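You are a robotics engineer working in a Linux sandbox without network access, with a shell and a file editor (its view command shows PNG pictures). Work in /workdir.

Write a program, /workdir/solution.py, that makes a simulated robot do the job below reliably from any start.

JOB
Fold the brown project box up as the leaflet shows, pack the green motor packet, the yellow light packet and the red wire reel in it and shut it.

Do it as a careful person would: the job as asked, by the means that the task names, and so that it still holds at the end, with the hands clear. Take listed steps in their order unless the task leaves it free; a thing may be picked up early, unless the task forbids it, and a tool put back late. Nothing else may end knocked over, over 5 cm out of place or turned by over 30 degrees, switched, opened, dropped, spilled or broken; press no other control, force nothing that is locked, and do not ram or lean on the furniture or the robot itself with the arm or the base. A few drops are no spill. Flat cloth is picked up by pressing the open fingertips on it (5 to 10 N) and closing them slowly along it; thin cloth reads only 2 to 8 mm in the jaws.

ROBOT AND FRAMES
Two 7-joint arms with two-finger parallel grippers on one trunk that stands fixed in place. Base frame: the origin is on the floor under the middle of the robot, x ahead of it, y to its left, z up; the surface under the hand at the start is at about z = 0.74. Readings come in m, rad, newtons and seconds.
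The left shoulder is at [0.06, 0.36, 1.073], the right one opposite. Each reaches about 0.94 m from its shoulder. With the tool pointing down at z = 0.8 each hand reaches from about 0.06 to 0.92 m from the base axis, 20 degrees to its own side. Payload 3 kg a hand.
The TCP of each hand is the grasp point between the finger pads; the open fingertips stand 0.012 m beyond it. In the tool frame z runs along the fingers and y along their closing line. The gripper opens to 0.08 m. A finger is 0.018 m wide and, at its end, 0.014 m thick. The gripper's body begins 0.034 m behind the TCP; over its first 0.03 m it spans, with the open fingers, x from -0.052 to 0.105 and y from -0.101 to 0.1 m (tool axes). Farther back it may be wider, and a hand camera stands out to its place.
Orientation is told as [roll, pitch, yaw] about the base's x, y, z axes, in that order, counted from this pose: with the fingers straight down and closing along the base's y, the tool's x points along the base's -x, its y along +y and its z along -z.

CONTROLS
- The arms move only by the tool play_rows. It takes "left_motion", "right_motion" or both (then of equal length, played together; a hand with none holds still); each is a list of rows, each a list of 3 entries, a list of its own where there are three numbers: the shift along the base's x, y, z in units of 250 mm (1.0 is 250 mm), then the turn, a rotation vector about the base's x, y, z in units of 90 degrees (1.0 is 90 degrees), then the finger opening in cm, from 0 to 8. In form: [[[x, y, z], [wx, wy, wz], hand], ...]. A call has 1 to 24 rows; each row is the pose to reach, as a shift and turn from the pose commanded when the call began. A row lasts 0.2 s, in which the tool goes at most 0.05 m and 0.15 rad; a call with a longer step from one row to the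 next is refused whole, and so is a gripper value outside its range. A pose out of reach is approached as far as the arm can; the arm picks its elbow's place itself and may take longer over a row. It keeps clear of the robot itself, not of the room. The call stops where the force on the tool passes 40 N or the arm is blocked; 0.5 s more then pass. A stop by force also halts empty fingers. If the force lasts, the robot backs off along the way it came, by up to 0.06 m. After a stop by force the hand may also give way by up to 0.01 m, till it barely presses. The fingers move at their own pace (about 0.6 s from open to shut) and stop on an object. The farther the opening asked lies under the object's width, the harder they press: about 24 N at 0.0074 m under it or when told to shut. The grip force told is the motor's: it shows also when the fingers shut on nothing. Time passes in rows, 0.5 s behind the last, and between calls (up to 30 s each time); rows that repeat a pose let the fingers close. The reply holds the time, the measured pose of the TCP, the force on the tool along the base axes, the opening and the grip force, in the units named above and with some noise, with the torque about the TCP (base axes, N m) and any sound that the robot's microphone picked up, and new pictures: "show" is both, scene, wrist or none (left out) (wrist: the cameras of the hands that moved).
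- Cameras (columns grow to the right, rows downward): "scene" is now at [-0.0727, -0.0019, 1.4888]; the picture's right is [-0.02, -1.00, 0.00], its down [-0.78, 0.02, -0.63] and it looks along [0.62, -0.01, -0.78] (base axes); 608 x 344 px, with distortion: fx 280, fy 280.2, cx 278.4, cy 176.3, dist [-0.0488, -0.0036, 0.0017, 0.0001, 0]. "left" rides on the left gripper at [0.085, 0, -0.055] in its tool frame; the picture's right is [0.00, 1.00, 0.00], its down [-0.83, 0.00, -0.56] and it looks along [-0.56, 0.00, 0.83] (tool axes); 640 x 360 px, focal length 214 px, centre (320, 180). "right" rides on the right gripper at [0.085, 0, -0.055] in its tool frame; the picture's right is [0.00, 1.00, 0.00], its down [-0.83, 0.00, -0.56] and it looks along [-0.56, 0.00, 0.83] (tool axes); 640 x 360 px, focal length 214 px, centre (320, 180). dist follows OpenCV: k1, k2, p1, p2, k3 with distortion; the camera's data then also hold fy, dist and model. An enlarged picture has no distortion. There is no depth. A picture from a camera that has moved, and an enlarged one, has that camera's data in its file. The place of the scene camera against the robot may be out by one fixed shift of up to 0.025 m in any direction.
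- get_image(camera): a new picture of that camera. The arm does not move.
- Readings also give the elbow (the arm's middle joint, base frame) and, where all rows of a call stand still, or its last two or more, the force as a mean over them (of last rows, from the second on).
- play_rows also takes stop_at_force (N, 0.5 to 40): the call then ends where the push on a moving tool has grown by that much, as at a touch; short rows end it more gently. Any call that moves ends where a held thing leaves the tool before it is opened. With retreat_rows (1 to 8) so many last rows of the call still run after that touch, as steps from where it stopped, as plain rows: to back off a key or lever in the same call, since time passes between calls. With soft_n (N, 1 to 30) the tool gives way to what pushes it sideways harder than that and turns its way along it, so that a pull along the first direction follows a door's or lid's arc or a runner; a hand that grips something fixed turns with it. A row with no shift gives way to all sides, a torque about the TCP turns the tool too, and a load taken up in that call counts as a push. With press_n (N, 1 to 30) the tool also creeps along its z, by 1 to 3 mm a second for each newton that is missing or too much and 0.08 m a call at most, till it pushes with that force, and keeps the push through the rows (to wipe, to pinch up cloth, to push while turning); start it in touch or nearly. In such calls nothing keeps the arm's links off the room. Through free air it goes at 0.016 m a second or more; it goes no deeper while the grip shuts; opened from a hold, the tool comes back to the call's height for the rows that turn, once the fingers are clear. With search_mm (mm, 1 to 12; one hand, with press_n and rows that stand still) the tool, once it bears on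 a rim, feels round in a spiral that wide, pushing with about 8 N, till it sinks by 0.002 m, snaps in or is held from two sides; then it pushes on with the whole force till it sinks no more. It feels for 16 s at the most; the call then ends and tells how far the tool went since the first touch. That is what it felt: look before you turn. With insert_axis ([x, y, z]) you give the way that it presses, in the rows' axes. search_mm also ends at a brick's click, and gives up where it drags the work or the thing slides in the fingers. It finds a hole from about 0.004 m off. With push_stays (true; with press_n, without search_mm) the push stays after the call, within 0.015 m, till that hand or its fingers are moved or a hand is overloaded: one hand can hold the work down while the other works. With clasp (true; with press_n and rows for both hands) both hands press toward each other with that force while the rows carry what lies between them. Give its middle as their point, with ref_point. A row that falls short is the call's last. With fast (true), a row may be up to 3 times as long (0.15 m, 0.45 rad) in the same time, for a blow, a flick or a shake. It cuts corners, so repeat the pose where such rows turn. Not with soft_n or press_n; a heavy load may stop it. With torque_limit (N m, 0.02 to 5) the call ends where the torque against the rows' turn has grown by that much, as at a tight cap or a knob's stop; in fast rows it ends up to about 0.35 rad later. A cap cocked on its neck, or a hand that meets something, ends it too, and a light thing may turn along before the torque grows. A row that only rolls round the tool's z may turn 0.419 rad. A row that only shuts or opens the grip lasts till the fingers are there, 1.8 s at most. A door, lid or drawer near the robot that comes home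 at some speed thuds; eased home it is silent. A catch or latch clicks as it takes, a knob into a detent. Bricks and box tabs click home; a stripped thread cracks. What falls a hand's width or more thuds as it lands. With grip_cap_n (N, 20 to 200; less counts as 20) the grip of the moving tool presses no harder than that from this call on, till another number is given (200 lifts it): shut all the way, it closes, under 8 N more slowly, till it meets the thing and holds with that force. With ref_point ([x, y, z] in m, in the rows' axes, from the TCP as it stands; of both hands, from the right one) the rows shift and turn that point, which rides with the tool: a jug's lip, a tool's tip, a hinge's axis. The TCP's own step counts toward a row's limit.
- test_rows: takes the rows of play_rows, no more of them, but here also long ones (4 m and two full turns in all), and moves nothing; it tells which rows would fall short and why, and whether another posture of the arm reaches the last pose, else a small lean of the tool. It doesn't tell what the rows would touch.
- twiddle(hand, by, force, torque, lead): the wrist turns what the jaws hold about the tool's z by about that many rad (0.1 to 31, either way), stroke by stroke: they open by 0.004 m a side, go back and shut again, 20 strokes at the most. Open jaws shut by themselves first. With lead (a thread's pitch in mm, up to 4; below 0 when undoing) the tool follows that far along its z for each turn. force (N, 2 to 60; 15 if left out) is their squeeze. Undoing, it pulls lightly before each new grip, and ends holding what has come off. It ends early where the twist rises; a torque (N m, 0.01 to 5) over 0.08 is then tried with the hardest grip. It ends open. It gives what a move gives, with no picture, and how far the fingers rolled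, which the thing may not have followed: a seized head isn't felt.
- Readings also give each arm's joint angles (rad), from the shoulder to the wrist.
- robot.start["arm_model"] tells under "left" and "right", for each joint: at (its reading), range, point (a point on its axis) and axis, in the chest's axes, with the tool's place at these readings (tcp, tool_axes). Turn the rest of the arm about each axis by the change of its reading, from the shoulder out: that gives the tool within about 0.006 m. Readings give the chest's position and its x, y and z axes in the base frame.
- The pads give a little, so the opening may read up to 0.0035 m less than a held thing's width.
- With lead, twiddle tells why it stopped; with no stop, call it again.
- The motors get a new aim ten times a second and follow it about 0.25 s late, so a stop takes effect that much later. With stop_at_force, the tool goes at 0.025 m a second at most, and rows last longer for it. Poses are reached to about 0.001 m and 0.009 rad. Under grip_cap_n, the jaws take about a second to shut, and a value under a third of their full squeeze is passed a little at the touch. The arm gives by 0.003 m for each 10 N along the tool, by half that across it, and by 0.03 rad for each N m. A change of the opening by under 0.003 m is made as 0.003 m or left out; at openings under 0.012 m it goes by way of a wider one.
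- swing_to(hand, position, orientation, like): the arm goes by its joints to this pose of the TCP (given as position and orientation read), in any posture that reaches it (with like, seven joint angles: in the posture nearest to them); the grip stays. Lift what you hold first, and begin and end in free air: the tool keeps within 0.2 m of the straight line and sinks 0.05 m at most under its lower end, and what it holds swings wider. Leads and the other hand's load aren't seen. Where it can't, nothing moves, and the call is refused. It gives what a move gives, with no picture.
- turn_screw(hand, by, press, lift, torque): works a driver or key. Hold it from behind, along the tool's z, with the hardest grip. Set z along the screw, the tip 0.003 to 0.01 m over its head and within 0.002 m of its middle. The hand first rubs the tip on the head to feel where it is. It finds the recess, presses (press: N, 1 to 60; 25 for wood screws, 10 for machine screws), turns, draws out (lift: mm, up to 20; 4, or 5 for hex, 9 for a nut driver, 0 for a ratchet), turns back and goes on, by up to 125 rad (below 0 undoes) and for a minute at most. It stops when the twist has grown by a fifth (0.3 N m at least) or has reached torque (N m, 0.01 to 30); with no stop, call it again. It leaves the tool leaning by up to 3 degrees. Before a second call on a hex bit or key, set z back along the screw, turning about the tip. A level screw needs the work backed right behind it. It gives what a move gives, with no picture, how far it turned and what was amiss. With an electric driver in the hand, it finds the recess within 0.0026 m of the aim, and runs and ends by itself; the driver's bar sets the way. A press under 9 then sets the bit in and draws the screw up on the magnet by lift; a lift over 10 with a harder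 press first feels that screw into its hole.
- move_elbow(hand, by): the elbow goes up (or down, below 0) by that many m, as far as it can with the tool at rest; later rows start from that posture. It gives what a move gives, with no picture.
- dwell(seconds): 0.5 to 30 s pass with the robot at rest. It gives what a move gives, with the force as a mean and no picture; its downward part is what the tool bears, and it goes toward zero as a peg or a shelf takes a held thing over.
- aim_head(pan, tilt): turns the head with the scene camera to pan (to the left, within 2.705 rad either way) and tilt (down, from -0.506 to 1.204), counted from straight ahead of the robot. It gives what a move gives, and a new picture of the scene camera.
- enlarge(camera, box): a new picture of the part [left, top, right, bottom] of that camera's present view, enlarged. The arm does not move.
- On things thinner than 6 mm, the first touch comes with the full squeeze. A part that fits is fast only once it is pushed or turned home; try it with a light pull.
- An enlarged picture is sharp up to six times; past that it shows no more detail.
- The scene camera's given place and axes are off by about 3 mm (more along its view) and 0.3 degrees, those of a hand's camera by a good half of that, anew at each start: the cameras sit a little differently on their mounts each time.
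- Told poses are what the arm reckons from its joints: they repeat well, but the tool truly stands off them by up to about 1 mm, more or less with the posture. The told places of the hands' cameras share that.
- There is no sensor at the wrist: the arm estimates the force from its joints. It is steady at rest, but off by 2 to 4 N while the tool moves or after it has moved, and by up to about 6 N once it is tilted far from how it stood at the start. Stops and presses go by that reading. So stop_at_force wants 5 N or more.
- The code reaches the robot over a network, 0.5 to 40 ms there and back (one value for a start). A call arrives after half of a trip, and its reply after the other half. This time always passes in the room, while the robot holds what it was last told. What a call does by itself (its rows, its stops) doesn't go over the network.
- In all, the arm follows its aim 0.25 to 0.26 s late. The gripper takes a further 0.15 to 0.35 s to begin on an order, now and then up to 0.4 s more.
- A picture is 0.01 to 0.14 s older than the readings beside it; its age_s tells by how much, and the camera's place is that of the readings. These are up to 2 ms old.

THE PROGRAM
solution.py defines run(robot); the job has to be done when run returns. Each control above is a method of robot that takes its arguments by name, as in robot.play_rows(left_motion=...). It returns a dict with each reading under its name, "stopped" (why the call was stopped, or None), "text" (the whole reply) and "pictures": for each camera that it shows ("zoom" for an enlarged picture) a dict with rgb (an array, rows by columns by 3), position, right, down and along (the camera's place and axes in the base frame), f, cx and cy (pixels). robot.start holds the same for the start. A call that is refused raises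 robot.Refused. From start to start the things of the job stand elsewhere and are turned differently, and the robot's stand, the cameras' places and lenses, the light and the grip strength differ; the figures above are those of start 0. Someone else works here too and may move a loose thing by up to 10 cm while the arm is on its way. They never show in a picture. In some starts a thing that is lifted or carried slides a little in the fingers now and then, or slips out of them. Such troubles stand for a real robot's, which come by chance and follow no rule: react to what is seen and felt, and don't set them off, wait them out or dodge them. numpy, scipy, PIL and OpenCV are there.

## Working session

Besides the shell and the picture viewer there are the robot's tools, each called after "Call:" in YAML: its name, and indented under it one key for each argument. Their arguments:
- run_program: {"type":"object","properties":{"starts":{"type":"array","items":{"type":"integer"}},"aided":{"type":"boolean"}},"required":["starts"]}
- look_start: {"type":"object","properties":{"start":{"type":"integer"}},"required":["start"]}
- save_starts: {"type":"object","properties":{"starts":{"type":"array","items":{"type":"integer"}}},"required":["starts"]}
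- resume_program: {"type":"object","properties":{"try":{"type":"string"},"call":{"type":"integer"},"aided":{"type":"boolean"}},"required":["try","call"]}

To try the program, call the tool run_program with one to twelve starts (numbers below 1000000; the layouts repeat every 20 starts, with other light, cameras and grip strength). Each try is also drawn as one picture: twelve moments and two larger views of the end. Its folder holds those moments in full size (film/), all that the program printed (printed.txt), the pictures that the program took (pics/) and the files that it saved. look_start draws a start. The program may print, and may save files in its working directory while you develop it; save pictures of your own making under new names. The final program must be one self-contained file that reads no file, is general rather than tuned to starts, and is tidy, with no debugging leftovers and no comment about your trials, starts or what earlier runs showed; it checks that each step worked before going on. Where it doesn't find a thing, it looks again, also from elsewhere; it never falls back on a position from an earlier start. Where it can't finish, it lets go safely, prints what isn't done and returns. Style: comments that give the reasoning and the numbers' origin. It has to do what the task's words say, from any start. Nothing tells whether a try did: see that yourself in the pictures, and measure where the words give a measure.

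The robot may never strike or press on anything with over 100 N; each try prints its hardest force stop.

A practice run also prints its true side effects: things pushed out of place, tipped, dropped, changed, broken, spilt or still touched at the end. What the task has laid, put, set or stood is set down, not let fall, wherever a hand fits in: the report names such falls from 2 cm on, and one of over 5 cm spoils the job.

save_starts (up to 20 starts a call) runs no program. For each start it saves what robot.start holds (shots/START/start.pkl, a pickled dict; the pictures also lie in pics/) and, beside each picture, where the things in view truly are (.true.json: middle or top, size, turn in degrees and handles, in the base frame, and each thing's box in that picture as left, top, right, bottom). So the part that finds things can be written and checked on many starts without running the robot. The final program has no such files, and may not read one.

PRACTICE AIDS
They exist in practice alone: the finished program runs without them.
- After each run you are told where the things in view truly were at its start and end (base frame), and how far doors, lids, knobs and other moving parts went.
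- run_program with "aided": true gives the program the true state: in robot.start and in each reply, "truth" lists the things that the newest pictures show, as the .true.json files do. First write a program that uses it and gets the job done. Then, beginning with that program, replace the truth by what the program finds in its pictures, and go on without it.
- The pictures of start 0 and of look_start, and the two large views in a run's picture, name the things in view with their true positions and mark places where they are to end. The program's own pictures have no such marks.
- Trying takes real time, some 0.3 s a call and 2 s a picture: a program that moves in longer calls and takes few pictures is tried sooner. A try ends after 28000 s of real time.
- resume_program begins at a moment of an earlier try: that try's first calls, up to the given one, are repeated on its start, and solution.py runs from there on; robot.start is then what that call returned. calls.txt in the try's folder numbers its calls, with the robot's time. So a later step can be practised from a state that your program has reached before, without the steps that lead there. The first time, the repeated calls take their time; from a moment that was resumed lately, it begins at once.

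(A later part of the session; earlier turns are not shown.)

```bash
cd /workdir; cat src/g_fold*
```

```text
# ---------------------------------------------------------------- folding

END = {-1: 'near ', 1: 'far '}
CREEP = 11          # s; a crease that is kept bent goes on setting, with a time constant of 4 s
# A finger has to pass over the table and still meet the card's 3 mm edge, and its height is only
# known to 1 mm: so each try takes another.
CLEAR = (0.6, 0.1, 1.2, -0.2, 0.8)


def outer_face(angle, radius):
    """(distance beyond the crease, height) of a point on the outside of a panel at this angle."""
    return radius * unit(angle) + 1.5 * unit(angle - 90) + [0, 1.5]


class Folder(Bench):
    """The leaflet's steps. Each looks at what it has done and tells whether that will do; where
    a crease only falls a little short, each further try is content with a little less."""

    def press_edge(self, hand, pose, length, number):
        """Slides the finger along the table onto a panel's edge till it lags by 4.4 mm: with these
        10 N the edge rises with it by friction. Returns how much farther out the edge was felt.

        pose(u, z) puts the lower edge of the finger's back u beyond the crease and z over the table."""
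        low = CLEAR[number % len(CLEAR)]
        outward, felt = pose(1, 0).p - pose(0, 0).p, 0.0
        self.arms.move(hand, [pose(length + u, low + z) for u, z in (
            (8, 6), (8, 3), (8, 1.5), (7, 0.7), (5, 0.3), (2, 0), (0, 0), (-2, 0), (-4, 0), (-6, 0))])
        for _ in range(3):
            excess = self.arms.lag(hand) @ outward - 4.4
            if abs(excess) < 0.9:
                break
            # A quarter of any push goes into the hand that holds the box.
            before, felt = felt, max(-5, felt + np.clip(excess / 0.75, -5, 5))
            self.arms.move(hand, [pose(length - 6 + u, low) for u in ((before + felt) / 2, felt)])
        return felt

    def fold_side(self, end, number):
        name = END[end] + 'side'
        self.hold('left', 0, 112, 22)

        def pose(u, z):
            return self.box.pose(end * (89 + u), 28, z, 90, ly=-15, ref=(-end * BACK, -HALF))
        self.arms.travel(62, right=pose(50, 14))
        if self.angles.get(name, 0) < 12:
            # A first lift by the edge leaves a gap under it. The finger keeps its pressure as the arm
            # is stiffer upward than sideways: it cuts the arc by up to 9.5 mm.
            felt = self.press_edge('right', pose, 42, number)
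            self.arms.move('right', [pose(42 * cosd(a) - cut + felt, 0.4 + 40 * sind(a)) for a, cut in (
                (3, 6), (7, 6.5), (12, 7.5), (18, 8.5), (25, 9.5), (32, 9.5), (40, 8.5), (46, 7.5))]
                + [pose(44 + felt, 25), pose(48 + max(felt, 0), 12)])
            self.follow()
        # The finger goes into that gap and pushes the side over by its face, 10 mm below the edge.
        # The ears' roots meet the floor at 145 degrees. An aim of 164 presses on with 15 N, which
        # gains the 148 that leave the side upright, and bends the ears back a little. Drawn in for
        # the near side, the arm stands 2 mm lower, which is worth 4 degrees.
        self.arms.move('right', [pose(*row) for row in ((47, 4.5), (44, 2.5), (39, 2.5), (36, 3.5))]
                       + [pose(42 * cosd(a) - 4, 42 * sind(a) - 8.6) for a in (25, 37, 50, 62)] + [pose(7, 31.4)]
                       + [pose(*outer_face(a, 32)) for a in (95, 110, 125, 138, 148, 154, 160, 162 + 2 * end)])
        self.arms.wait(CREEP)
        self.arms.move('right', [pose(*outer_face(a, 32)) for a in (120, 95)] + [pose(25, 34), pose(35, 60)])
        self.step_aside('right')
        self.angles.update({END[end] + 'front ear': -12, END[end] + 'back ear': -12})
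        self.look(name)
        return self.angles[name] > 84 - 2 * number

    def fold_ear(self, end, wall, number):
        """wall: -1 for the front, 1 for the back."""
        name, hand = END[end] + ('front ear' if wall < 0 else 'back ear'), 'right' if wall < 0 else 'left'
        if wall < 0:
            self.hold('left', 0, 112, 22)
        else:
            self.hold_front()

        def push(a, o=20, off=0):
            """The outer finger on the outside of the ear, 40 mm from its crease. Pushed low, the
            ear doesn't take its side along."""
            clear = 1.5 + off + BACK / 2 * abs(cosd(a)) + HALF * abs(sind(a))
            x, y = [91, 53] + 40 * unit(a + 90) + clear * unit(a)
            return self.box.pose(end * (x - BACK / 2 - o / 2), wall * y, 7, ACROSS[hand], o)

        def inner(x, y, z, o):
            """The inner finger's pad at x."""
            return self.box.pose(end * (x + o / 2), wall * y, z, ACROSS[hand], o)
        if wall < 0 and self.angles[END[end] + 'side'] > 90:
            # A side that leans inward would run the ear's tip into a slot of the floor: it is eased back.
            self.arms.travel(62, **{hand: inner(74, 20, 30, 50)})
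            self.arms.move(hand, [inner(x, 20, 30, 50) for x in (80, 84, 87, 90, 90, 90, 80, 74)])
            self.angles[END[end] + 'side'] = 88
        self.arms.travel(62, **{hand: push(0, 50, 30)})
        self.arms.move(hand, [push(0, 50, 12), push(0, 50), push(15, 44), push(30, 36), push(45, 28)]
                       + [push(a) for a in (60, 78, 96, 114, 128, 100)])
        # Then the fingers slide on astride the side and pinch the ear toward it, to 155 degrees.
        self.arms.move(hand, [inner(*row) for row in (
            (30, 75, 12, 20), (35, 102, 20, 40), (58, 104, 24, 56), (58, 85, 24, 56), (58, 65, 24, 56),
            (56, 45, 24, 56), (60, 26, 24, 50), (66, 25, 24, 36), (70, 25, 24, 20), (70, 25, 24, 20))])
        self.arms.wait(6)
        # They leave along the ear's own arc, so as not to drag the side out of true.
        self.arms.move(hand, [inner(*row) for row in ((60, 28, 24, 30), (50, 45, 24, 41), (48, 70, 24, 46), (48, 70, 60, 46))])
        self.step_aside(hand)
        self.angles[name] = 90
        self.look(name)
        return self.angles[name] > 78 - 4 * number

    def raise_front_wall(self, number):
        """The front wall, its top and the inner wall rise as one flap, 88 mm long."""
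        self.hold('left', 0, 30, 17)

        def pose(u, z, roll=0):
            return self.box.pose(0, -56.6 - u, z, 0, ly=-roll, ref=(0, BACK))
        if self.angles.get('front wall', 0) < 7:
            self.arms.travel(62, right=pose(96.4, 14))
            felt = self.press_edge('right', pose, 88.4, number)
            # The hand rolls back as fast as the things on the table allow, so that the edge lies on the finger's back.
            self.arms.move('right', [pose((83 + felt + a / 16) * cosd(a), 0.4 + 84.4 * sind(a), min(1.8 * a, 11 + a / 2.5))
                                     for a in (2, 4, 7, 11, 15, 20, 26, 32, 38, 43)])
            self.arms.wait(4)
            self.arms.move('right', [pose(84, 48, 20), pose(100, 45, 12)])
            self.step_aside('right')
            self.angles['front wall'] = 10
            self.look('front wall')
            # The second push takes the edge 10 mm up the finger's back. It would crumple a flap that lies lower.
            if self.angles['front wall'] < 7:
                return False
        self.arms.travel(62, right=pose(96.4, 14))
        # The ears don't stop this wall, and past upright it would wedge the sides apart.
        self.arms.move('right', [pose(94, 4), pose(92.5, 2.4), pose(85.5, 1.9), pose(82.5, 2.4)] + [
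            pose(*radius * unit(a), min(a / 1.5, 12 + a / 4)) for a, radius in (
                (5, 81), (12, 80), (20, 79), (30, 77), (42, 74), (54, 71), (66, 68), (78, 66), (90, 64))])
        self.arms.wait(6)
        self.arms.move('right', [pose(45, 60, 28), pose(80, 55, 20)])
        self.step_aside('right')
        self.angles.update({'wall top': 10, 'inner wall': 0})
        self.look('front wall')
        return self.angles['front wall'] > 35

    def roll_front_wall(self, number):
        """Rolls the inner wall over the ears and presses its two tabs into the floor's slots."""
        self.hold('left', 0, 82, 28)

        def leading(y, z, back=BACK):
            return self.box.pose(0, y, z, 0, 40, ly=-22, ref=(0, 20 + back))

        def curled(wall, curl):
            """On the inner wall, 29 mm out, where the wall top takes 0.56 of the curl."""
            u, z = 43 * unit(wall) + 6.9 * unit(wall + 0.56 * curl) + outer_face(wall + curl, 29)
            return leading(-56.6 - u, z)

        def astride(o, z, roll=0, out=0):
            """The outer pad on the upright front wall, which is 9 thick, or so far `out` from there."""
            return self.box.pose(0, -58.6 - out, z - o * sind(roll), 0, o, ly=-roll, ref=(0, -max(o, 9) / 2))

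        def bearing(o, z):
            """As astride, but leaning along the wall, so that the gripper's body is 37 mm over the fingertips."""
            return self.box.pose(4, -58.6, z, 0, o, lx=22, ref=(HALF, -max(o, 9) / 2))
        # The leading finger's tip takes the inner wall down into the box...
        if self.angles['wall top'] + self.angles['inner wall'] < 60:
            wide = 40
            self.arms.travel(70, right=moved(curled(30, 10), y=-15))
            self.arms.move('right', [curled(*row) for row in (
                (30, 10), (45, 12), (60, 14), (72, 16), (82, 20), (88, 30), (90, 45), (90, 58))]
                + [leading(y, z, 0) for y, z in ((-27, 59), (-24, 54), (-23, 49), (-23, 44), (-24, 39), (-26, 34))])
        else:
            # (a wall that has been rolled before reaches less far, and the trailing finger has to set it upright)
            wide = 28
            self.arms.travel(75, right=astride(40, 57, 35, 45))
            self.arms.move('right', [astride(40, 57, 35, out) for out in (35, 25, 17, 10, 5, 2)] + [astride(wide, 54, 35)] * 4
                           + [astride(wide, *row) for row in ((49, 32), (44, 29), (39, 26), (34, 22))])
        self.angles.update({'front wall': 90, 'wall top': 70, 'inner wall': 90})
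        # ...where the other hand has to make room for this one to come upright.
        self.release(back=100)
        # The tabs are longer than the wall is high: the fingers drag the inner wall up as they close.
        self.arms.move('right', [astride(min(o, wide), *row) for o, *row in (
            (40, 29, 16), (40, 23, 9), (37, 17, 3), (36, 10), (32, 7), (26, 7), (26, 7), (21, 9), (21, 9), (17, 11),
            (17, 11), (14, 13), (14, 13), (14, 14), (14, 14))], pinching=True)
        # The tabs now stand on the floor, short of their slots, and let go they would spring past them. So the body
        # bears on the wall top with some 12 N while a pinch draws them over the slots, and then presses them home.
        for _ in range(3):
            self.arms.move('right', [bearing(14, z) for z in (15, 13, 11.5, 10, 8.5, 7, 7)], pinching=True)
            self.arms.move('right', [bearing(0, 7)] * 6, pinching=True)
            self.arms.move('right', [bearing(14, 7)] * 6, pinching=True)
            self.arms.move('right', [bearing(14, z) for z in (6, 4.5, 3, 1.5, 0, 0, 0)], pinching=True)
            self.arms.move('right', [bearing(14, z) for z in (5, 10, 15)], pinching=True)
            if self.arms.clicks >= 2:
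                break
        self.arms.move('right', [bearing(14, 15)._replace(o=70)] * 4 + [moved(bearing(14, 15), z=50)._replace(o=70)], pinching=True)
        if self.arms.clicks < 2:
            raise Upset('the tabs have not clicked home')
        self.angles.update({'front wall': 90, 'wall top': 88, 'inner wall': 91})
        self.angles.update({end + name: 90 for end in END.values() for name in ('side', 'front ear')})
        self.locked = {name for name in self.angles if 'back' not in name}
        return True

    def raise_back_wall(self, number):
        """The back wall, the lid and its flap rise as one, 180 mm long."""
        self.hold_front()

        def pose(u, z, roll=0):
            return self.box.pose(0, 56.6 + u, z, 0, ly=roll, ref=(0, -BACK))

        def under(wall, lid, press=0):
            """The flap's edge lies 12 mm up the finger's back, which is pressed into it by `press`."""
            slope = wall + lid
            roll = np.clip(0.6 * (slope - 6), 0, 33)
            return pose(*43 * unit(wall) + outer_face(slope, 137.7 + felt - press) - 12 * unit(max(slope, 90 - roll)), roll)
        wall, lid, felt = self.angles.get('back wall', 0), self.angles.get('lid', 0), 0
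        if wall + lid < 6:
            self.arms.travel(62, left=pose(188.7, 14))
            felt = self.press_edge('left', pose, 180.7, number)
            self.arms.move('left', [pose((175.2 + felt) * cosd(a), 0.4 + 176 * sind(a), max(0, a - 12) / 2)
                                    for a in (1, 2, 4, 7, 11, 15, 20, 26, 32)])
            self.arms.wait(4)
            self.arms.move('left', [pose(165, 80, 10), pose(182, 60, 6), pose(192, 30), pose(192, 10)])
            self.follow()
            wall, lid = 0, 6
        else:
            self.arms.travel(190, left=under(wall, lid, -25))
        # The card doesn't slide on the finger, so the finger's path decides which crease bends. Left
        # to itself, the lid's crease would take half as much as the wall's.
        self.arms.move('left', [under(wall, lid, press) for press in (-8, -2, 1, 3)]
                       + [under(wall + t * (85 - wall), lid + 6 + 30 * t, 3 - 3 * t) for t in np.linspace(0, 1, 14)])
        self.arms.wait(6)
        self.arms.move('left', [under(85 - 45 * t, lid + 36 - 30 * t) for t in (0.25, 0.5, 0.75, 1, 1.2)])
        self.step_aside('left')
        self.angles.update({'back wall': 47, 'lid': 20})
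        self.look('lid', 'back wall')
        return self.angles['back wall'] > 36 - 2 * number

    def riding(self, name, angles, point, turn, o, tilt=0):
        """The pose of a hand that lies along the flat lid with its fingertips' middle at `point`, closes
        across it and points at its crease, and is then folded up with that panel."""
        R, t = folded({**self.angles, **angles})[name]
        return Pose(self.box.place(R @ point + t),
                    self.box.R @ R @ about('x', -90) @ about('y', tilt) @ about('z', turn) @ DOWN, o)

    def fold_wing(self, end, number):
        """The wings don't guide themselves into the box, so they have to stay past upright."""
        name = END[end] + 'wing'
        self.hold_front()
        wall, lid, wing = (self.angles.get(crease, 0) for crease in ('back wall', 'lid', name))
        upright = np.clip((90 - wall - lid) / 25, 0.2, 1)

        def gripping(a, o, back=0):
            point = [end * (106 + back * sind(22)), 162 + back * cosd(22), 1.5]
            return self.riding(name, {name: a}, point, 90 * end - 90, o, 22 * end)

        def pinch(u, z, drawn=1, back=0):
            """The front pad's corner u beyond the crease and z over the lid's back, the rear pad's behind
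            the lid, which is `drawn` upright. The hand leans out by 33 degrees, so that it clears the flap."""
            across = np.clip(min(u + 28, 2 * u + 42), 0, 42)
            roll, o = np.degrees(np.arctan2(across / cosd(33), z)), np.hypot(across / cosd(33), z)
            x, y = [84.7 + u - across / 2, 179] + HALF * cosd(roll) * unit(-33) + back * unit(57)
            q, full = (self.riding('lid', {'back wall': wall + 16 * share, 'lid': lid + 9 * share},
                                   [end * x, y, z / 2 - HALF * sind(roll)], end * roll - 180, o, 33 * end)
                       for share in (min(drawn, upright), upright))
            return q._replace(R=full.R)
        if end < 0:
            # Here the hand points along the forearm, where the wrist may flip, unless the elbow is low.
            self.step_aside('left')
            self.arms.call('move_elbow', hand='left', by=1.22 - self.arms.readings['left_elbow'][2])
        beside = self.box.pose(end * 140, 200, 125, -90, 50)
        self.arms.travel(70, left=beside)
        if wing < 40:
            # The lid gives way to a push, but not to a twist.
            self.arms.move('left', [gripping(wing, 50, back) for back in (45, 20, 0)] + [gripping(wing, 0)])
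            self.arms.move('left', [gripping(a, 0) for a in np.linspace(wing, 102, 15)], pinching=True)
            self.arms.wait(4)
            self.arms.move('left', [gripping(a, 0) for a in (88, 74, 60)], pinching=True)
            self.arms.move('left', [gripping(60, 26)] * 3 + [gripping(60, 26, back) for back in (15, 45)], pinching=True)
        # The flap is in the way of more, so a pinch has to do the rest. A push on the wing's face would draw the
        # lid off the rear finger: till past upright the pad pushes the wing's edge, 36 mm out. As that doesn't
        # slide on it, the pad follows its arc; else it would drag the box along.
        self.arms.move('left', [pinch(30, 35, -0.5, back) for back in (45, 20, 0)] + [pinch(30, 35, drawn) for drawn in (0, 0.5, 1)])
        path = [(18, 35.3), (10.5, 38.7), (4, 40.2), (-3, 40.3), (-9, 38.8), (-13.5, 35.7), (-16.5, 31), (-18, 25), (-19.5, 18),
                (-21, 9.5 - number / 2)]
        self.arms.move('left', [pinch(*row) for row in finer(path, 2) + path[-1:] * 3], pinching=True)
        self.arms.wait(CREEP)
        # The pad leaves well outside that arc: a crease keeps up to 10 degrees that it is dragged back by.
        self.arms.move('left', [pinch(*row) for row in (
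            (-19.5, 18), (-18, 28), (-15, 38), (-8, 44), (8, 46), (20, 44), (20, 44, 0), (20, 44, -0.5), (20, 44, -0.5, 45))]
            + [beside], pinching=True)
        self.step_aside('left')
        self.angles[name] = 96
        self.look('lid', 'back wall', name)
        # Seen from the robot, the far wing seems to stand some 3 degrees farther in than it does.
        return self.angles[name] > 91.5 + 1.5 * end - 1.5 * number

    def fold_flap(self, number):
        """The flap springs halfway back: against the front wall, that spring will keep the lid shut."""
        self.hold_front()
        wall, flap = self.angles['back wall'], self.angles.get('flap', 0)
        # The lid is drawn back to 40 degrees meanwhile, so that the hand needn't lean so far.
        back = max(wall + self.angles['lid'] - 40, 0)

        def gripping(share, o, rest, out=0):
            """The flap is bent by that share of the way from its angle at `rest` to 94 degrees."""
            return self.riding('flap', {'back wall': wall - share * back, 'flap': rest + share * (94 - rest)},
                               [0, 213 + out, 1.5], 0, o)
        self.arms.travel(190, left=gripping(0, 50, flap, 45))
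        self.arms.move('left', [gripping(0, 50, flap, 20), gripping(0, 50, flap), gripping(0, 0, flap)])
        self.arms.move('left', [gripping(share, 0, flap) for share in np.linspace(0, 1, 15)], pinching=True)
        self.arms.wait(CREEP)
        self.arms.move('left', [gripping(share, 0, 55) for share in np.linspace(1, 0, 7)], pinching=True)
        self.arms.move('left', [gripping(0, 30, 55, out) for out in (0, 0, 0, 15, 45)], pinching=True)
        self.step_aside('left', high=190)
        self.angles['flap'] = 55
        self.look('lid', 'back wall', 'flap')
        return self.angles['flap'] > 40

    def tuck_in(self):
        """The left hand brings the lid down while the right one tucks the flap in."""
        def span(radius, a, roll=37):
            """The leading finger on the lid. The other one, 62 mm behind, is beside the back wall."""
            back = BACK * np.clip((180 - a - roll) / 4, 0, 1)
            return self.box.pose(-22, *on_lid(radius, a), 0, 62, ly=roll, ref=(0, -31 - back))

        def clamp(a, roll=37):
            """As span, with the trailing finger on the back wall, which the lid's spring would push out."""
            return span((0.5 - 62 * cosd(roll) - 1.5 * sind(a)) / cosd(a), a, roll)

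        def coming(y, z):
            return self.box.pose(-22, y, z, 0, 62, ly=35, ref=(0, -31 - BACK))

        def tuck(y, z):
            return self.box.pose(36, y, z, 90, 80, ly=-25, ref=(0, HALF))
        self.step_aside('left')
        self.hold_front(-55.5, -45)
        self.arms.travel(100, left=coming(215, 100))
        self.arms.move('left', [coming(*row) for row in finer([(170, 100), (130, 108), (100, 122), (75, 128)], 3)]
                       + [span(*row) for row in ((82, 100), (76, 110), (70, 118), (68, 122), (66, 126), (64.5, 130),
                                                 (63, 134), (62.5, 138), (62, 141))] + [clamp(144), clamp(147)])
        if np.linalg.norm(self.arms.lag('left')) > 6:
            raise Upset('something holds the lid up')
        self.arms.wait(5)
        self.angles.update({'back wall': 91, 'lid': 55})
        self.release(back=45)
        self.arms.move('right', [tuck(-100, 100)])
        self.look()
        # The fingertips bend the flap in till its edge is past the front wall, and go down with it.
        self.arms.move('right', [tuck(-70, 101), tuck(-59, 101)])
        path = finer([(148, -57, 90), (148, -53, 86), (149, -48, 80), (150, -43, 76), (152, -39.5, 72),
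                      (157, -39, 63), (162, -39.5, 56), (166, -41, 55), (169, -44, 55)], 3)
        self.arms.play({'left': [clamp(a + 1) for a, _, _ in path], 'right': [tuck(y, z) for _, y, z in path]})
        self.arms.move('right', [tuck(-52, 56), tuck(-64, 58), tuck(-144, 75)])
        self.arms.move('left', [clamp(172, 35), clamp(174, 32), clamp(175, 30)])
        self.arms.wait(6)
        q = self.arms.aim['left']
        self.arms.move('left', [moved(q, y=y, z=z) for y, z in ((2, 1), (5, 4), (8, 12), (20, 45))])
        self.step_aside(*SIDE)
        self.angles.update({'back wall': 87, 'lid': 87, 'flap': 90})
        self.look('lid')

    def shut(self, number):
        if number and self.angles['back wall'] + self.angles['lid'] < 100:
            # What stops the lid this early is a wing that has come down on a side.
            for end in END:
                self.fold_wing(end, number)
        if self.angles['lid'] < 76:
            self.tuck_in()
        if self.angles['lid'] < 76:
            raise Upset('the lid has sprung open')
        # Nothing stops the lid at the rim, so the fingers press on its edge and the wall top at once.
        q = self.box.pose(0, -47, 0, 90, 80)
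        self.arms.travel(75, right=moved(q, z=70))
        self.arms.move('right', [moved(q, z=z) for z in (62, 56, 52, 49, 47, 45, 43, 42)])
        self.arms.wait(CREEP)
        self.arms.move('right', [moved(q, z=z) for z in (44, 47, 52, 70)])
        self.step_aside('right')
        self.look('lid')
        return self.angles['lid'] > 86 - number


def on_lid(radius, a):
    """(Y, Z) on the outside of the lid when the back wall is upright; a is 180 when it is shut."""
    return [56, 43] + outer_face(a, radius)
```

```bash
cd /workdir; cat src/e_arms.py src/f_bench.py
```

```text
# ---------------------------------------------------------------- the arms

TIP = 12.0          # the fingertips stand this far beyond the TCP
HALF = 8.7          # half a finger's width
BACK = 13.7         # from a finger's pad to its back
SIDE = {'left': 1, 'right': -1}
OTHER = {'left': 'right', 'right': 'left'}
ACROSS = {'left': -90, 'right': 90}     # closing along X, the camera away from the other hand
SHOULDER = np.array([60, 360])          # the left one's x and y
# From the arm model: a hand's joints at its own side of the table, with the elbow 160 mm out.
ELBOW_OUT = np.radians([-89, 30, 87, 149, -50, 41, -51])


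def heading(hand, R):
    """A tool's turn about the vertical, within that wrist's range, and its lean."""
    axis = np.cross([0, 0, -1], R[:, 2])
    lean = matrix(axis * np.arctan2(np.linalg.norm(axis), -R[2, 2]) / max(np.linalg.norm(axis), 1e-9))
    x = -(lean.T @ R)[:, 0]
    return wrap(np.degrees(np.arctan2(x[1], x[0])), -80 * SIDE[hand]), lean


def tcp(q):
    return q.p - TIP * q.R[:, 2]


class Arms:
    """Plays lists of poses. `aim` is what each hand was last told: where it presses on
    something, it lags behind that by 1 mm for each 2 to 3 N."""

    def __init__(self, robot):
        self.robot, self.readings = robot, dict(robot.start)
        self.aim = {hand: self.pose(hand) for hand in SIDE}
        self.clicks, self.cramped, self.pinching = 0, set(), False

    def call(self, control, **arguments):
        try:
            reply = getattr(self.robot, control)(**arguments)
        except self.robot.Refused as refusal:
            raise Upset(f'{control} was refused: {refusal}')
        self.readings.update(reply)
        self.clicks += sum(line.count('click') for line in reply['text'].split('\n') if line.startswith('heard'))
        return reply

    def wait(self, seconds):
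        self.call('dwell', seconds=seconds)

    def pose(self, hand):
        R = Rotation.from_euler('xyz', self.readings[hand + '_orientation']).as_matrix() @ DOWN
        return Pose(1000 * np.array(self.readings[hand + '_position']) + TIP * R[:, 2], R,
                    1000 * self.readings[hand + '_opening'])

    def lag(self, hand):
        return self.pose(hand).p - self.aim[hand].p

    def sync(self, hand):
        self.aim[hand] = self.pose(hand)._replace(o=self.aim[hand].o)

    def rows(self, ways):
        """The hands' ways, cut into equally many rows of at most 40 mm and 0.13 rad."""
        rows = {hand: [self.aim[hand]] for hand in ways}
        for k in range(max(map(len, ways.values()))):
            legs = {hand: (rows[hand][-1], way[min(k, len(way) - 1)]) for hand, way in ways.items()}
            count = 1 + int(max(max(np.linalg.norm(b.p - a.p) / 40.01, np.linalg.norm(rotvec(b.R @ a.R.T)) / 0.13)
                                for a, b in legs.values()))
            for hand, (a, b) in legs.items():
                rows[hand] += [Pose(a.p + t * (b.p - a.p), matrix(t * rotvec(b.R @ a.R.T)) @ a.R, b.o)
                               for t in np.arange(1, count + 1) / count]
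        return {hand: poses[1:] for hand, poses in rows.items()}

    def play(self, ways, pinching=False, **options):
        """Takes each hand through its poses; tells whether a touch that was asked for ended that.

        Card that slides between `pinching` fingers is reported as lost, which is no harm."""
        rows, self.pinching = self.rows(ways), pinching
        ends = {**self.aim, **{hand: way[-1] for hand, way in ways.items()}}
        losses = 0
        while all(rows.values()):
            motions = {hand + '_motion': [[list((tcp(q) - tcp(self.aim[hand])) / 250),
                                           list(rotvec(q.R @ self.aim[hand].R.T) / (np.pi / 2)),
                                           float(np.clip(q.o / 10, 0, 8))] for q in poses[:24]]
                       for hand, poses in rows.items()}
            stop = self.call('play_rows', **motions, **options)['stopped']
            row = re.search(r'row (\d+)', stop or '')
            done = max(int(row[1]), 1) if row else 24
            for hand, poses in rows.items():
                self.aim[hand], rows[hand] = poses[:done][-1], poses[done:]
                if not stop and np.linalg.norm(self.lag(hand)) > 14:
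                    self.cramped.add(hand)
                    self.sync(hand)
                    raise Upset(f'the {hand} hand fell short of its aim')
            if stop:
                for hand in SIDE:
                    self.sync(hand)
                if 'left the tool' not in stop:
                    if 'stop_at_force' in options:
                        return True
                    raise Upset(stop)
                losses += 1
                if not pinching or losses > 8:
                    raise Upset('the hand lost what it held')
                # A stop also takes the push off the hand that holds the box, so both go on to their ends.
                rows = self.rows({hand: rows.get(hand) or [ends[hand]] for hand in SIDE})
        return False

    def move(self, hand, poses, **options):
        return self.play({hand: poses}, **options)

    def elbow_out(self, hand):
        """How far the elbow stands out to its own side of the line from the shoulder to the hand."""
        shoulder = SHOULDER * [1, SIDE[hand]]
        (x, y), (u, v) = self.pose(hand).p[:2] - shoulder, 1000 * np.array(self.readings[hand + '_elbow'][:2]) - shoulder
        return SIDE[hand] * (x * v - y * u) / np.hypot(x, y)

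    def swing(self, hand, q, share):
        """To q by the joints, that share of the way into the posture with the elbow out."""
        joints = np.array(self.readings[hand + '_joint angles'])
        self.call('swing_to', hand=hand, position=list(tcp(q) / 1000),
                  orientation=list(Rotation.from_matrix(q.R @ DOWN).as_euler('xyz')),
                  like=list(joints + share * (ELBOW_OUT - joints)))
        self.aim[hand] = q._replace(o=self.aim[hand].o)

    def spread(self, hand):
        """Swings the elbow out. At this reach the upper arm stands upright, so it can get there from
        any posture, and short swings keep the hand within some 20 mm of its place."""
        q = Frame(600, 400 * SIDE[hand], 0).pose(0, 0, 240, ACROSS[hand], 80)
        self.travel(100, **{hand: q})
        for share in (1 / 4, 1 / 3, 1 / 2, 1):
            self.swing(hand, q, share)

    def untangle(self, hand):
        """Rows don't get a flipped wrist back. A swing does, from high enough to clear the open lid."""
        with suppress(Upset):
            self.move(hand, [moved(self.aim[hand], z=max(0, TABLE + 280 - self.aim[hand].p[2]))])
        self.swing(hand, Frame(450, 400 * SIDE[hand], 0).pose(0, 0, 280, ACROSS[hand]), 1)
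        self.cramped.discard(hand)

    def way(self, hand, goal, high):
        """Up to `high` over the table, across, and down to the goal; the wrist turns within its range."""
        start = self.aim[hand]
        (turn, lean), (end_turn, end_lean) = heading(hand, start.R), heading(hand, goal.R)
        a, b = (np.maximum(q.p, [-np.inf, -np.inf, TABLE + high]) for q in (start, goal))
        return [start._replace(p=a)] + [
            Pose(a + t * (b - a), matrix(t * rotvec(end_lean @ lean.T)) @ lean
                 @ about('z', turn + t * (end_turn - turn)) @ DOWN, goal.o) for t in (1 / 3, 2 / 3, 1)] + [goal]

    def travel(self, high, **goals):
        self.play({hand: self.way(hand, goal, high) for hand, goal in goals.items()})
        # In free air a hand can only lag where a stop has changed its aim.
        for hand in goals:
            if np.linalg.norm(self.lag(hand)) > 3:
                self.move(hand, [self.aim[hand]] * 2)
            if np.linalg.norm(self.lag(hand)) > 3:
                self.sync(hand)
                self.move(hand, [goals[hand]])


# ---------------------------------------------------------------- keeping track

class Bench:
    """What is known of the box and the things, and the looks and holds that keep it true."""

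    def __init__(self, robot):
        self.arms = Arms(robot)
        self.fix = {camera: np.zeros(6) for camera in ('scene', *SIDE)}
        self.white = {camera: np.zeros(2) for camera in self.fix}
        self.scene = None
        self.box = Frame(550, 0, 0)     # only says where to look first: in front of the robot
        self.angles, self.locked = {}, set()
        self.found = {}
        self.held = None                # (hand, spot on the box, the hand's pose, the box's frame)

    def picture(self, camera):
        return View(self.arms.call('get_image', camera=camera)['pictures'][camera], self.fix[camera], self.white[camera])

    def close_up(self, points, margin):
        """An enlarged scene picture that holds these points and `margin` mm around them."""
        uv, size = self.scene.project(points, self.fix['scene']), np.array(self.scene.light.shape[::-1])
        half = size * min(0.5, ((np.ptp(uv, axis=0) / 2 + margin * self.scene.scale(points.mean(0))) / size).max())
        middle = np.clip((uv.min(0) + uv.max(0)) / 2, half, size - half)
        box = [int(v) for v in np.r_[middle - half, middle + half]]
        return View(self.arms.call('enlarge', camera='scene', box=box)['pictures']['zoom'], self.fix['scene'], self.white['scene'])

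    def park(self, places, high, elbow):
        """Takes these hands to their places, with the elbows at least that far out."""
        self.arms.travel(high, **places)
        for hand, place in places.items():
            if not elbow < self.arms.elbow_out(hand) < 260:
                self.arms.spread(hand)
                self.arms.travel(100, **{hand: place})

    def stand_back(self, *hands):
        """These hands, or both, go where they hide least of the table, higher than the open lid.
        An elbow that has strayed inward would hide it too."""
        self.park({hand: Frame(450, 400 * SIDE[hand], 0).pose(0, 0, 230, ACROSS[hand], 80) for hand in hands or SIDE}, 200, -60)

    def step_aside(self, *hands, high=70):
        """These hands go to their own sides of the box, out of the camera's and each other's way.
        The elbows have to stay out, or the wrists would meet over the box."""
        x, y, _ = self.box.point(0, MIDDLE)
        self.park({hand: Frame(max(x - 20, 430), y, 0).pose(0, 290 * SIDE[hand], 100, ACROSS[hand], 80) for hand in hands}, high, 90)

    def find_box(self, before=None):
        """Seeks the box all over the table. A fold that went amiss lies between its aim and `before`."""
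        self.stand_back()
        for camera, white in self.white.items():
            white += table_look(self.picture(camera))[0]
        self.scene = self.picture('scene')
        top = TopView(self.scene)
        guesses = [self.angles]
        if before not in (None, self.angles):
            guesses += [{name: t * a + (1 - t) * before.get(name, 0) for name, a in self.angles.items()} for t in (0.5, 0)]
        # Half folded, the box looks like other brown things: but it can't have been moved by much over 100 mm.
        box, share, angles = max(((*top.box(guess, self.box.point(0, MIDDLE), 170 if guess else np.inf), guess) for guess in guesses),
                                 key=lambda fit: fit[1])
        if share < 0.55:
            raise Upset('the box is not to be seen')
        self.angles = angles
        self.box = self.box_view(box, 70).place(box, self.angles, self.loose(), (25, 15, 8, 4))[0]

    def calibrate(self):
        """Fits the three cameras' mounts, and the flat blank's place, to five pictures of the blank.

        The scene camera may be out by 25 mm, the hands' by 2 mm; as each hand looks from two
        directions, its own error doesn't pass for a shift of the blank."""
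        def scene_picture():
            return 'scene', self.close_up(np.vstack(box_solids(self.box, {})), 40)
        middle = Frame(*self.box.point(0, MIDDLE)[:2], 0)
        views = [scene_picture()]
        for x, y, turn in ((0, 110, 90), (-90, 130, 0)):
            self.arms.travel(220, **{hand: middle.pose(x, side * y, 220, -side * turn, 80) for hand, side in SIDE.items()})
            self.arms.wait(0.5)
            views += [(hand, self.picture(hand)) for hand in SIDE]
        # A second scene picture shows whether the blank lay still meanwhile.
        self.stand_back()
        views.append(scene_picture())
        first = {camera: 3 + 6 * k for k, camera in enumerate(self.fix)}
        x, shares = align([(view, view.brown, lambda x, k=first[camera]: x[k:k + 6]) for camera, view in views],
                          lambda x: box_solids(Frame(*x[:3]), {}), [*self.box.c[:2], self.box.yaw] + [0] * 18,
                          [30, 30, 5] + [14] * 3 + [0.004] * 3 + ([1.5] * 3 + [0.002] * 3) * 2, (35, 25, 15, 8, 4, 3, 3))
        if shares.min() < 0.45:
            raise Upset('the pictures of the blank disagree')
        self.box = Frame(*x[:3])
        self.fix = {camera: x[k:k + 6] for camera, k in first.items()}

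    def loose(self):
        return [name for name in self.angles if name not in self.locked]

    def box_view(self, frame, margin=25):
        return BoxView(self.close_up(np.vstack(box_solids(frame, self.angles)), margin))

    def look(self, *creases):
        """Takes the box's place, and the angles of these creases, from a close-up."""
        self.follow()
        seen, box, angles = self.box_view(self.box, 45 if creases else 25), self.box, dict(self.angles)
        for reaches in ((10, 6) if self.held else (20, 10, 6), (4, 3)):
            for name in creases:
                angles = seen.crease(box, angles, name)
            box, share = seen.place(box, angles, self.loose(), reaches)
        # The hands hide much of a box that is being taken hold of. Else it is lost if 20 cm2 are amiss.
        if (creases or not self.held) and (share < 0.35 or seen.misfit(box, angles, slack=4) > 2000):
            raise Upset('the box is not where it was')
        self.angles = angles
        if share >= 0.35:
            self.box = box
            if self.held:
                self.held = (*self.held[:2], self.arms.pose(self.held[0]), box)

    def follow(self):
        """The hand that holds the box gives way by some mm to the other's push, and the box with it."""
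        if self.held:
            hand, _, then, box = self.held
            now = self.arms.pose(hand)
            turn = np.degrees(rotvec(now.R @ then.R.T)[2])
            self.box = Frame(*(now.p + about('z', turn) @ (box.c - then.p))[:2], box.yaw + turn)

    def hold(self, hand, x, y, lean, o=80, top=3):
        """Pins the box with both fingertips on a level face at height `top`.

        The wrist leans away from the other hand's work. An aim 8.5 mm too deep presses with some 24 N."""
        def pose(z):
            return self.box.pose(x, y, top + z, ACROSS[hand], o, ly=lean, ref=(0, HALF * np.sign(lean)))
        spot = (x, y, lean)
        if (self.held and self.held[:2] == (hand, spot) and self.arms.lag(hand)[2] > 4
                and np.linalg.norm(self.arms.pose(hand).p - pose(0).p) < 3):
            return
        self.release()
        self.arms.travel(62, **{hand: pose(14)})
        self.look()
        self.arms.move(hand, [pose(z) for z in (10, 4, 2, 0, -2, -4, -6, -7.5, -8.5, -8.5)])
        if self.arms.lag(hand)[2] < 4:
            raise Upset('the fingers found nothing to hold down')
        self.held = (hand, spot, self.arms.pose(hand), self.box)
        self.look()

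    def hold_front(self, y=-54.3, lean=-33):
        """The right hand pins the box by the top of the finished front wall. Some 3 mm farther in it
        would slip off; as much farther out it would tip the box."""
        self.hold('right', 0, y, lean, top=46)

    def release(self, back=0):
        """The holding hand eases off, rises and goes `back` to its own side."""
        if self.held:
            self.follow()
            hand, self.held = self.held[0], None
            q = self.arms.aim[hand]
            self.arms.move(hand, [moved(q, z=z) for z in (2, 5, 8, 12)] + [moved(q, y=SIDE[hand] * back, z=20 + back / 8)])

    def let_go(self):
        """Frees both hands after an upset, the holding one last. Pinched card springs after the fingers
        and would rise with them, unless they open wide."""
        holder, self.held, wider = self.held and self.held[0], None, 60 if self.arms.pinching else 12
        for hand in sorted(SIDE, key=lambda hand: hand == holder):
            for _ in range(3):
                q = self.arms.pose(hand)
                q = q._replace(o=min(80, q.o + wider))
                try:
                    self.arms.move(hand, [q] * 5 + [moved(q, z=z) for z in (3, 10, max(10, TABLE + 110 - q.p[2]))])
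                    break
                except Upset:
                    continue
        for hand in sorted(self.arms.cramped):
            with suppress(Upset):
                self.arms.untangle(hand)

    def attempt(self, what, step, *creases, tries=5):
        """Repeats step(number of the try) till it reports that it has worked."""
        upset, before = False, None
        for number in range(tries):
            try:
                if upset:
                    self.let_go()
                    self.find_box(before)
                    self.look(*creases)
                upset, before = False, dict(self.angles)
                if step(number):
                    return
                print(f'Not yet able to {what}.')
            except Upset as trouble:
                print(f'While trying to {what}: {trouble}.')
                upset = True
        raise GiveUp(what)
```

```bash
cd /workdir; cat src/h_job.py src/a_base.py
```

```text
# ---------------------------------------------------------------- the job

SWEEP = 262         # the turning blank reaches 207 from its middle, a packet 35 from its own; 20 to spare
# The fingertips' heights. A thing may slip out, and must then fall by less than 50 mm.
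GRIP = 4            # over the underside of a thing that they hold
LOW = 38            # for carrying over the other things, which are 20 high, even if it slides by 14
OVER_WALL = 53      # for carrying over the walls, which are 45.5 high


class Job(Folder):
    def __init__(self, robot):
        super().__init__(robot)
        self.top = self.edge = self.room = self.work = None
        self.load = None                # (hand, the thing that it holds, its pose where it took it)

    def floor(self, point):
        """The height of what a thing lies on there: the box's floor or the table."""
        return 3.0 * np.all(abs(self.box.local(point)[:2]) < [89, 56])

    def sightings(self, item):
        """(picture, where to seek in it, how far): where the thing last was, then all over the table,
        and at last through the hands' cameras, which see round what may hide it."""
        if item in self.found:
            near = self.found[item].frame.c
            yield self.close_up(near[None], 140), near, 220
        self.stand_back()
        middle = self.box.point(0, MIDDLE)
        for near in (middle + [x, y, 0] for x in (0, 250, -200) for y in (0, 300, -300)):
            yield self.close_up(near[None], 190), near, 300
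        for x, y in ((450, 400), (520, 300), (520, 170)):
            self.arms.travel(230, **{hand: Frame(x, y * side, 0).pose(0, 0, 230, ACROSS[hand], 80) for hand, side in SIDE.items()})
            views = [self.picture(hand) for hand in SIDE]
            self.stand_back()
            yield from ((view, middle, 450) for view in views)

    def spot(self, item):
        for view, near, within in self.sightings(item):
            found = find_item(view, item, near, within, self.floor(near))
            if found:
                self.found[item] = found
                return found
        raise Upset(f'the {item.name} is not to be seen')

    def survey(self, number):
        self.find_box()
        self.calibrate()
        self.top = TopView(self.picture('scene'))
        self.edge, self.room = self.top.room(self.box, [self.spot(item).frame.c for item in ITEMS])
        # The hands reach out to these lines round the blank, whose floor has to lie well on the table.
        lines = np.vstack([[0, MIDDLE] + 245 * unit(np.linspace(-40, 50, 12)).T]
                          + [np.linspace((-60, y), (110, y), 12) for y in (-270, 330)])
        places = self.top.xy[(self.top.xy[..., 0] > self.edge + 120) & (abs(self.top.xy[..., 1] + 50) < 100)]
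        room = self.room[tuple(np.moveaxis(self.top.cell(places[:, None] + lines), -1, 0))].min(1)
        # From the arm model: the wrists' places for the near wing, the far wing and the near side, and
        # how far from its shoulder a wrist has to be for the arm neither to meet itself nor to be stretched.
        near_wing, far_wing, near_side = (np.linalg.norm(places + wrist - SHOULDER * [1, side], axis=1)
                                          for wrist, side in (((-210, 235), 1), ((225, 190), 1), ((-155, -32), -1)))
        wanting = np.maximum([300 - near_wing, far_wing - 735, 320 - near_side, 8 - room, 25 - room], 0)
        # All else being equal, both arms work most at ease round x = 525 and y = -50.
        cost = [3, 3, 2, 6, 1] @ wanting + np.linalg.norm((places - [525, -50]) * [0.2, 0.1], axis=1)
        self.work = Frame(*places[cost.argmin()], 0)
        return True

    def out_of_the_way(self, xy, spare=0):
        """Whether these places are clear of the blank as it slides to its work place and turns."""
        return np.all([np.linalg.norm(xy - frame.point(0, MIDDLE)[:2], axis=-1) > SWEEP + spare
                       for frame in (self.box, self.work)], 0)

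    def free_place(self, item, hand, near, allowed):
        """The allowed place on the table nearest to `near` where that hand can set the thing down."""
        xy = self.top.xy
        cost = np.linalg.norm(xy - near[:2], axis=2) + 1000 * ~allowed
        # The hand needs more room behind a thing than beside it: the leaflet stands high.
        cost += 20 * np.maximum(50 - np.minimum(self.room, np.roll(self.room, -20, 0)), 0)
        cost += 20 * np.maximum(self.edge + 45 - xy[..., 0], 0)
        # Pointing down, a hand reaches from 370 to 750 mm from its shoulder with ease.
        cost += 20 * np.maximum(abs(np.linalg.norm(xy - SHOULDER * [1, SIDE[hand]], axis=2) - 560) - 190, 0)
        for other in set(ITEMS) - {item}:
            cost += 20 * np.maximum(90 - np.linalg.norm(xy - self.found[other].frame.c[:2], axis=2), 0)
        return xy[np.unravel_index(cost.argmin(), cost.shape)]

    def lower(self, hand, q):
        """Goes straight down onto q, feeling its way. Returns by how much it was stopped short."""
        height = self.arms.aim[hand].p[2] - q.p[2]
        touched = self.arms.move(hand, [moved(q, z=z) for z in np.linspace(height, 0, 2 + int(height / 5))[1:]], stop_at_force=8)
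        return self.arms.pose(hand).p[2] - q.p[2] if touched else 0

    def grip(self, item, hand, number):
        """Takes the thing across its width, low down: it may slide by 10 mm and still be held."""
        found = self.spot(item)
        self.stand_back(OTHER[hand])

        def over(z):
            # Of the two ways round, the one is taken that has the camera away from the other hand.
            turn = wrap(2 * found.frame.yaw, ACROSS[hand]) / 2 if found.size[0] > found.size[1] else ACROSS[hand]
            floor = self.floor(found.frame.c)
            return Frame(*found.frame.c[:2], turn).pose(0, 0, floor + z, 0, found.size[1] + (9 if floor else 22 - 4 * number))
        # Someone may move the thing while the hand is on its way, so it looks till nothing has changed.
        for _ in range(4):
            if np.linalg.norm(found.frame.c[:2] - SHOULDER * [1, SIDE[hand]]) > 820:
                raise Upset(f'the {item.name} is out of reach')
            self.arms.travel(70, **{hand: over(62)})
            seen, before = find_item(self.picture(hand), item, found.frame.c, 150, self.floor(found.frame.c)), found
            if not seen:
                self.stand_back(hand)
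            found = self.found[item] = seen or self.spot(item)
            if np.linalg.norm(found.frame.c - before.frame.c) < 12:
                break
        else:
            raise Upset(f'the {item.name} does not lie still')
        self.arms.travel(55, **{hand: over(55 if self.floor(found.frame.c) else found.size[2] + 8)})
        if self.lower(hand, over(GRIP)) > 4:
            raise Upset(f'the fingers came down on the {item.name}')
        for _ in range(2):
            self.arms.move(hand, [self.arms.aim[hand]._replace(o=0)])
        if not -6 < self.arms.pose(hand).o - found.size[1] < 4:
            raise Upset(f'the fingers missed the {item.name}')
        self.load = hand, item, self.arms.aim[hand]

    def lift_toward(self, goal):
        """Starts the load on its way to a goal in or beyond the box. It stays low till the walls are
        within 50 mm, and is then seen not to have slid, or it would catch on them."""
        hand, item, q = self.load
        before, (frame, size) = self.picture(hand), self.found[item]
        way = np.linspace(q.p, goal.p)
        near = np.all(abs(self.box.local(way)[:, :2]) < [139, 106], 1).argmax()
        self.arms.travel(LOW, **{hand: Pose(np.r_[way[near, :2], TABLE + OVER_WALL], goal.R if near else q.R, 0)})
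        if drift(before, self.picture(hand), item_solid(frame, size, self.floor(q.p))) > 4:
            raise Upset('the thing has slid in the fingers')

    def set_down(self, q, high):
        """Takes the load to q, with the fingertips `high` over the table, lets go of it there and rises."""
        hand = self.load[0]
        self.arms.travel(high, **{hand: moved(q, z=TABLE + high - q.p[2])})
        # A thing that has slid touches early, but by less than the fingers' hold on it.
        if self.lower(hand, moved(q, z=-0.5)) > 16:
            raise Upset('something is in the way')
        self.unload()
        q = self.arms.aim[hand]._replace(o=self.arms.pose(hand).o + 7)
        self.arms.move(hand, [q])
        self.arms.move(hand, [q] + [moved(q, z=z) for z in (5, 20, 55)])

    def unload(self):
        """The thing is to be sought under the hand from now on."""
        (hand, item, _), self.load = self.load, None
        self.found[item] = self.found[item]._replace(frame=Frame(*self.arms.pose(hand).p[:2], 0))

    def let_go(self):
        """What a hand still holds is first put back where it was taken; it may well hang lower by now."""
        if self.load and self.arms.pose(self.load[0]).o > 10:
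            with suppress(Upset):
                self.set_down(self.load[2], OVER_WALL + 4)
        if self.load:
            self.unload()
        super().let_go()

    def make_room(self, number):
        for item in ITEMS:
            if not self.out_of_the_way(self.spot(item).frame.c[:2]):
                hand = 'left' if self.found[item].frame.c[1] > self.box.point(0, MIDDLE)[1] else 'right'
                self.grip(item, hand, number)
                place = self.free_place(item, hand, self.found[item].frame.c, self.out_of_the_way(self.top.xy, 10))
                self.set_down(Frame(*place, 0).pose(0, 0, GRIP, ACROSS[hand] / 2), LOW)
        self.stand_back()
        return all(self.out_of_the_way(self.spot(item).frame.c[:2]) for item in ITEMS)

    def turn_blank(self, number):
        """Turns and slides the blank to its work place, squeezed between the backs of two fingers."""
        def hands(slid, turned, x, z):
            yaw = (1 - turned) * self.box.yaw
            middle = slid * self.work.point(0, MIDDLE) + (1 - slid) * self.box.point(0, MIDDLE)
            frame = Frame(*(middle - MIDDLE * about('z', yaw)[:, 1])[:2], yaw)
            return {hand: frame.pose(side * way * (x + BACK), 25 + 10 * side, z, ACROSS[hand], ly=12 * side, ref=(0, HALF * side))
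                    for hand, side in SIDE.items()}

        def eased(steps):
            """Shares from 0 to 1 that set off and end gently, so that the arms keep in step."""
            return (1 - cosd(np.linspace(0, 180, 3 + int(steps))[1:])) / 2

        def play(rows):
            self.arms.play({hand: [hands(*row)[hand] for row in rows] for hand in SIDE})
        self.look()
        way = 1 if self.box.yaw > 0 else -1
        self.arms.travel(90, **hands(0, 0, 143, 20))
        self.look()
        # The sides' edges lie at 131.5. Pressed in by 3.5 mm each and raised a little, they don't slip.
        low = CLEAR[number % len(CLEAR)]
        play([(0, 0, 143, 8), (0, 0, 143, 3), (0, 0, 139, low + 1)] + [(0, 0, x, low) for x in (135, 132, 130, 128)])
        # It slides first, so that the corners sweep where there is room.
        distance = np.linalg.norm(self.box.point(0, MIDDLE) - self.work.point(0, MIDDLE))
        play([(0, 0, 128, 2), (0, 0, 128, 4)] + [(share, 0, 128, 4) for share in eased(distance / 10)])
        play([(1, share, 128, 4) for share in eased(abs(self.box.yaw) / 5)])
        play([(1, 1, x, z) for x, z in ((128, 2.5), (128, 1.5), (132, 1.5), (138, 2.5), (138, 70))])
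        self.box = self.work
        self.step_aside(*SIDE)
        self.look()
        return abs(self.box.yaw) < 7 and np.linalg.norm(self.box.c - self.work.c) < 12 + 4 * number

    def in_front(self, xy, spare=0):
        """Whether these places lie before the front wall, with room for the right hand's fingers."""
        return (xy - self.box.c[:2]) @ self.box.R[:2, 1] < -95 - spare

    def bring_round(self, number):
        """Once the lid is up it bars the left hand's way, so all things go to the right one's side."""
        self.release()
        for item in ITEMS:
            if not self.in_front(self.spot(item).frame.c[:2]):
                self.grip(item, 'left', number)
                place = self.free_place(item, 'left', self.box.point(item.slot[0], -120), self.in_front(self.top.xy, 20))
                goal = Frame(*place, 0).pose(0, 0, GRIP, ACROSS['left'])
                self.lift_toward(goal)
                self.set_down(goal, OVER_WALL)
                self.step_aside('left')
        self.step_aside('right')
        self.look()
        return all(self.in_front(self.spot(item).frame.c[:2]) for item in ITEMS)

    def packed(self, item, slack):
        """Whether the thing lies flat in its slot."""
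        self.step_aside('right')
        self.look()
        frame, size = self.spot(item)
        return size == item.size and np.linalg.norm(frame.c - self.box.point(*item.slot)) < slack

    def pack(self, item, number):
        self.release()
        if not self.packed(item, 7 + 3 * number):
            self.grip(item, 'right', number)
            self.lift_toward(self.box.pose(*item.slot, 0, ACROSS['right']))
            self.look()
            self.set_down(self.box.pose(*item.slot, 3 + GRIP, ACROSS['right']), OVER_WALL)
            return self.packed(item, 7 + 3 * number)
        return True

    def check_packing(self, number):
        return all(self.floor(self.spot(item).frame.c) or self.pack(item, number) for item in ITEMS)

    def steps(self):
        """(what, step, the creases that it moves), in the leaflet's order."""
        yield 'find the blank and the things', self.survey
        yield 'clear the table round the blank', self.make_room
        yield 'turn the blank', self.turn_blank
        for end in (1, -1):
            yield f'fold the {END[end]}side', partial(self.fold_side, end), END[end] + 'side'
        for end in END:
            yield f'fold the {END[end]}front ear', partial(self.fold_ear, end, -1), END[end] + 'side', END[end] + 'front ear'
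        yield 'raise the front wall', self.raise_front_wall, 'front wall', 'wall top'
        yield 'lock the front wall', self.roll_front_wall, 'front wall', 'wall top', 'inner wall'
        for end in END:
            yield f'fold the {END[end]}back ear', partial(self.fold_ear, end, 1), END[end] + 'back ear'
        yield 'bring the things round to the front', self.bring_round
        yield 'raise the back wall', self.raise_back_wall, 'lid', 'back wall'
        for end in END:
            yield f'fold the {END[end]}wing', partial(self.fold_wing, end), 'lid', 'back wall', END[end] + 'wing'
        yield 'fold the flap', self.fold_flap, 'lid', 'back wall', 'flap'
        for item in ITEMS:
            yield f'pack the {item.name}', partial(self.pack, item)
        yield 'see that all is packed', self.check_packing
        yield 'shut the box', self.shut, 'lid', 'back wall'


def run(robot):
    job = Job(robot)
    steps = list(job.steps())
    try:
        while steps:
            job.attempt(*steps[0])
            steps.pop(0)
    except GiveUp:
        print('Not done: ' + '; '.join(step[0] for step in steps) + '.')
        job.let_go()
    try:
        job.stand_back()
    except Upset as trouble:
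        print(f'The hands could not stand back: {trouble}.')
"""Folds the project box, packs the two packets and the reel in it and shuts it.

Lengths are in mm and angles in degrees. The box frame has its origin on the table under the
middle of the box's floor, X along the front wall, Y toward the lid and Z up. The blank is first
turned so that its lid lies to the robot's left: then one hand can hold it down while the other
folds. Card springs back to about 0.6 of the angle that it was held at, so every flap that has
to stand by itself is bent well past its place and held there for a while.
"""
import re
from collections import namedtuple
from contextlib import suppress
from functools import partial

import cv2
import numpy as np
from scipy import ndimage
from scipy.spatial.transform import Rotation

TABLE = 740.0       # the table's height as given


class Upset(Exception):
    """A move was stopped, or something is not where it was taken to be: look again and retry."""


class GiveUp(Exception):
    """The job cannot be carried on."""


# ---------------------------------------------------------------- geometry

def sind(a):
    return np.sin(np.radians(a))


def cosd(a):
    return np.cos(np.radians(a))


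def unit(a):
    return np.array([cosd(a), sind(a)])


def wrap(a, middle=0.0):
    return (a - middle + 180) % 360 - 180 + middle


def finer(path, parts):
    """The path with each leg cut into so many parts."""
    return [row for a, b in zip(path, path[1:]) for row in np.linspace(a, b, parts, endpoint=False)] + [path[-1]]


def matrix(rotvec):
    return Rotation.from_rotvec(rotvec).as_matrix()


def rotvec(R):
    return Rotation.from_matrix(R).as_rotvec()


def about(axis, a):
    return matrix(np.radians(a) * np.eye(3)['xyz'.index(axis)])


DOWN = np.diag([-1.0, 1.0, -1.0])   # the tool's axes at orientation zero
Pose = namedtuple('Pose', 'p R o')  # point between the fingertips, tool axes, opening


def moved(q, x=0.0, y=0.0, z=0.0):
    return q._replace(p=q.p + [x, y, z])


class Frame:
    """An upright frame on the table."""

    def __init__(self, x, y, yaw):
        self.c = np.array([x, y, TABLE])
        self.yaw = wrap(yaw)
        self.R = about('z', yaw)

    def point(self, x, y, z=0.0):
        return self.c + self.R @ [x, y, z]

    def place(self, points):
        return self.c + points @ self.R.T

    def local(self, points):
        return (points - self.c) @ self.R

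    def pose(self, x, y, z, heading, o=0.0, lx=0.0, ly=0.0, ref=(0.0, 0.0)):
        """A hand pointing down, turned to `heading`, its wrist leaning by lx toward X and by ly
        toward Y. The fingertip point that lies `ref` (along X, Y) off their middle is at x, y, z."""
        lean = self.R @ about('x', -ly) @ about('y', lx)
        return Pose(self.point(x, y, z) - lean @ [*ref, 0.0], lean @ about('z', heading) @ DOWN, o)
```

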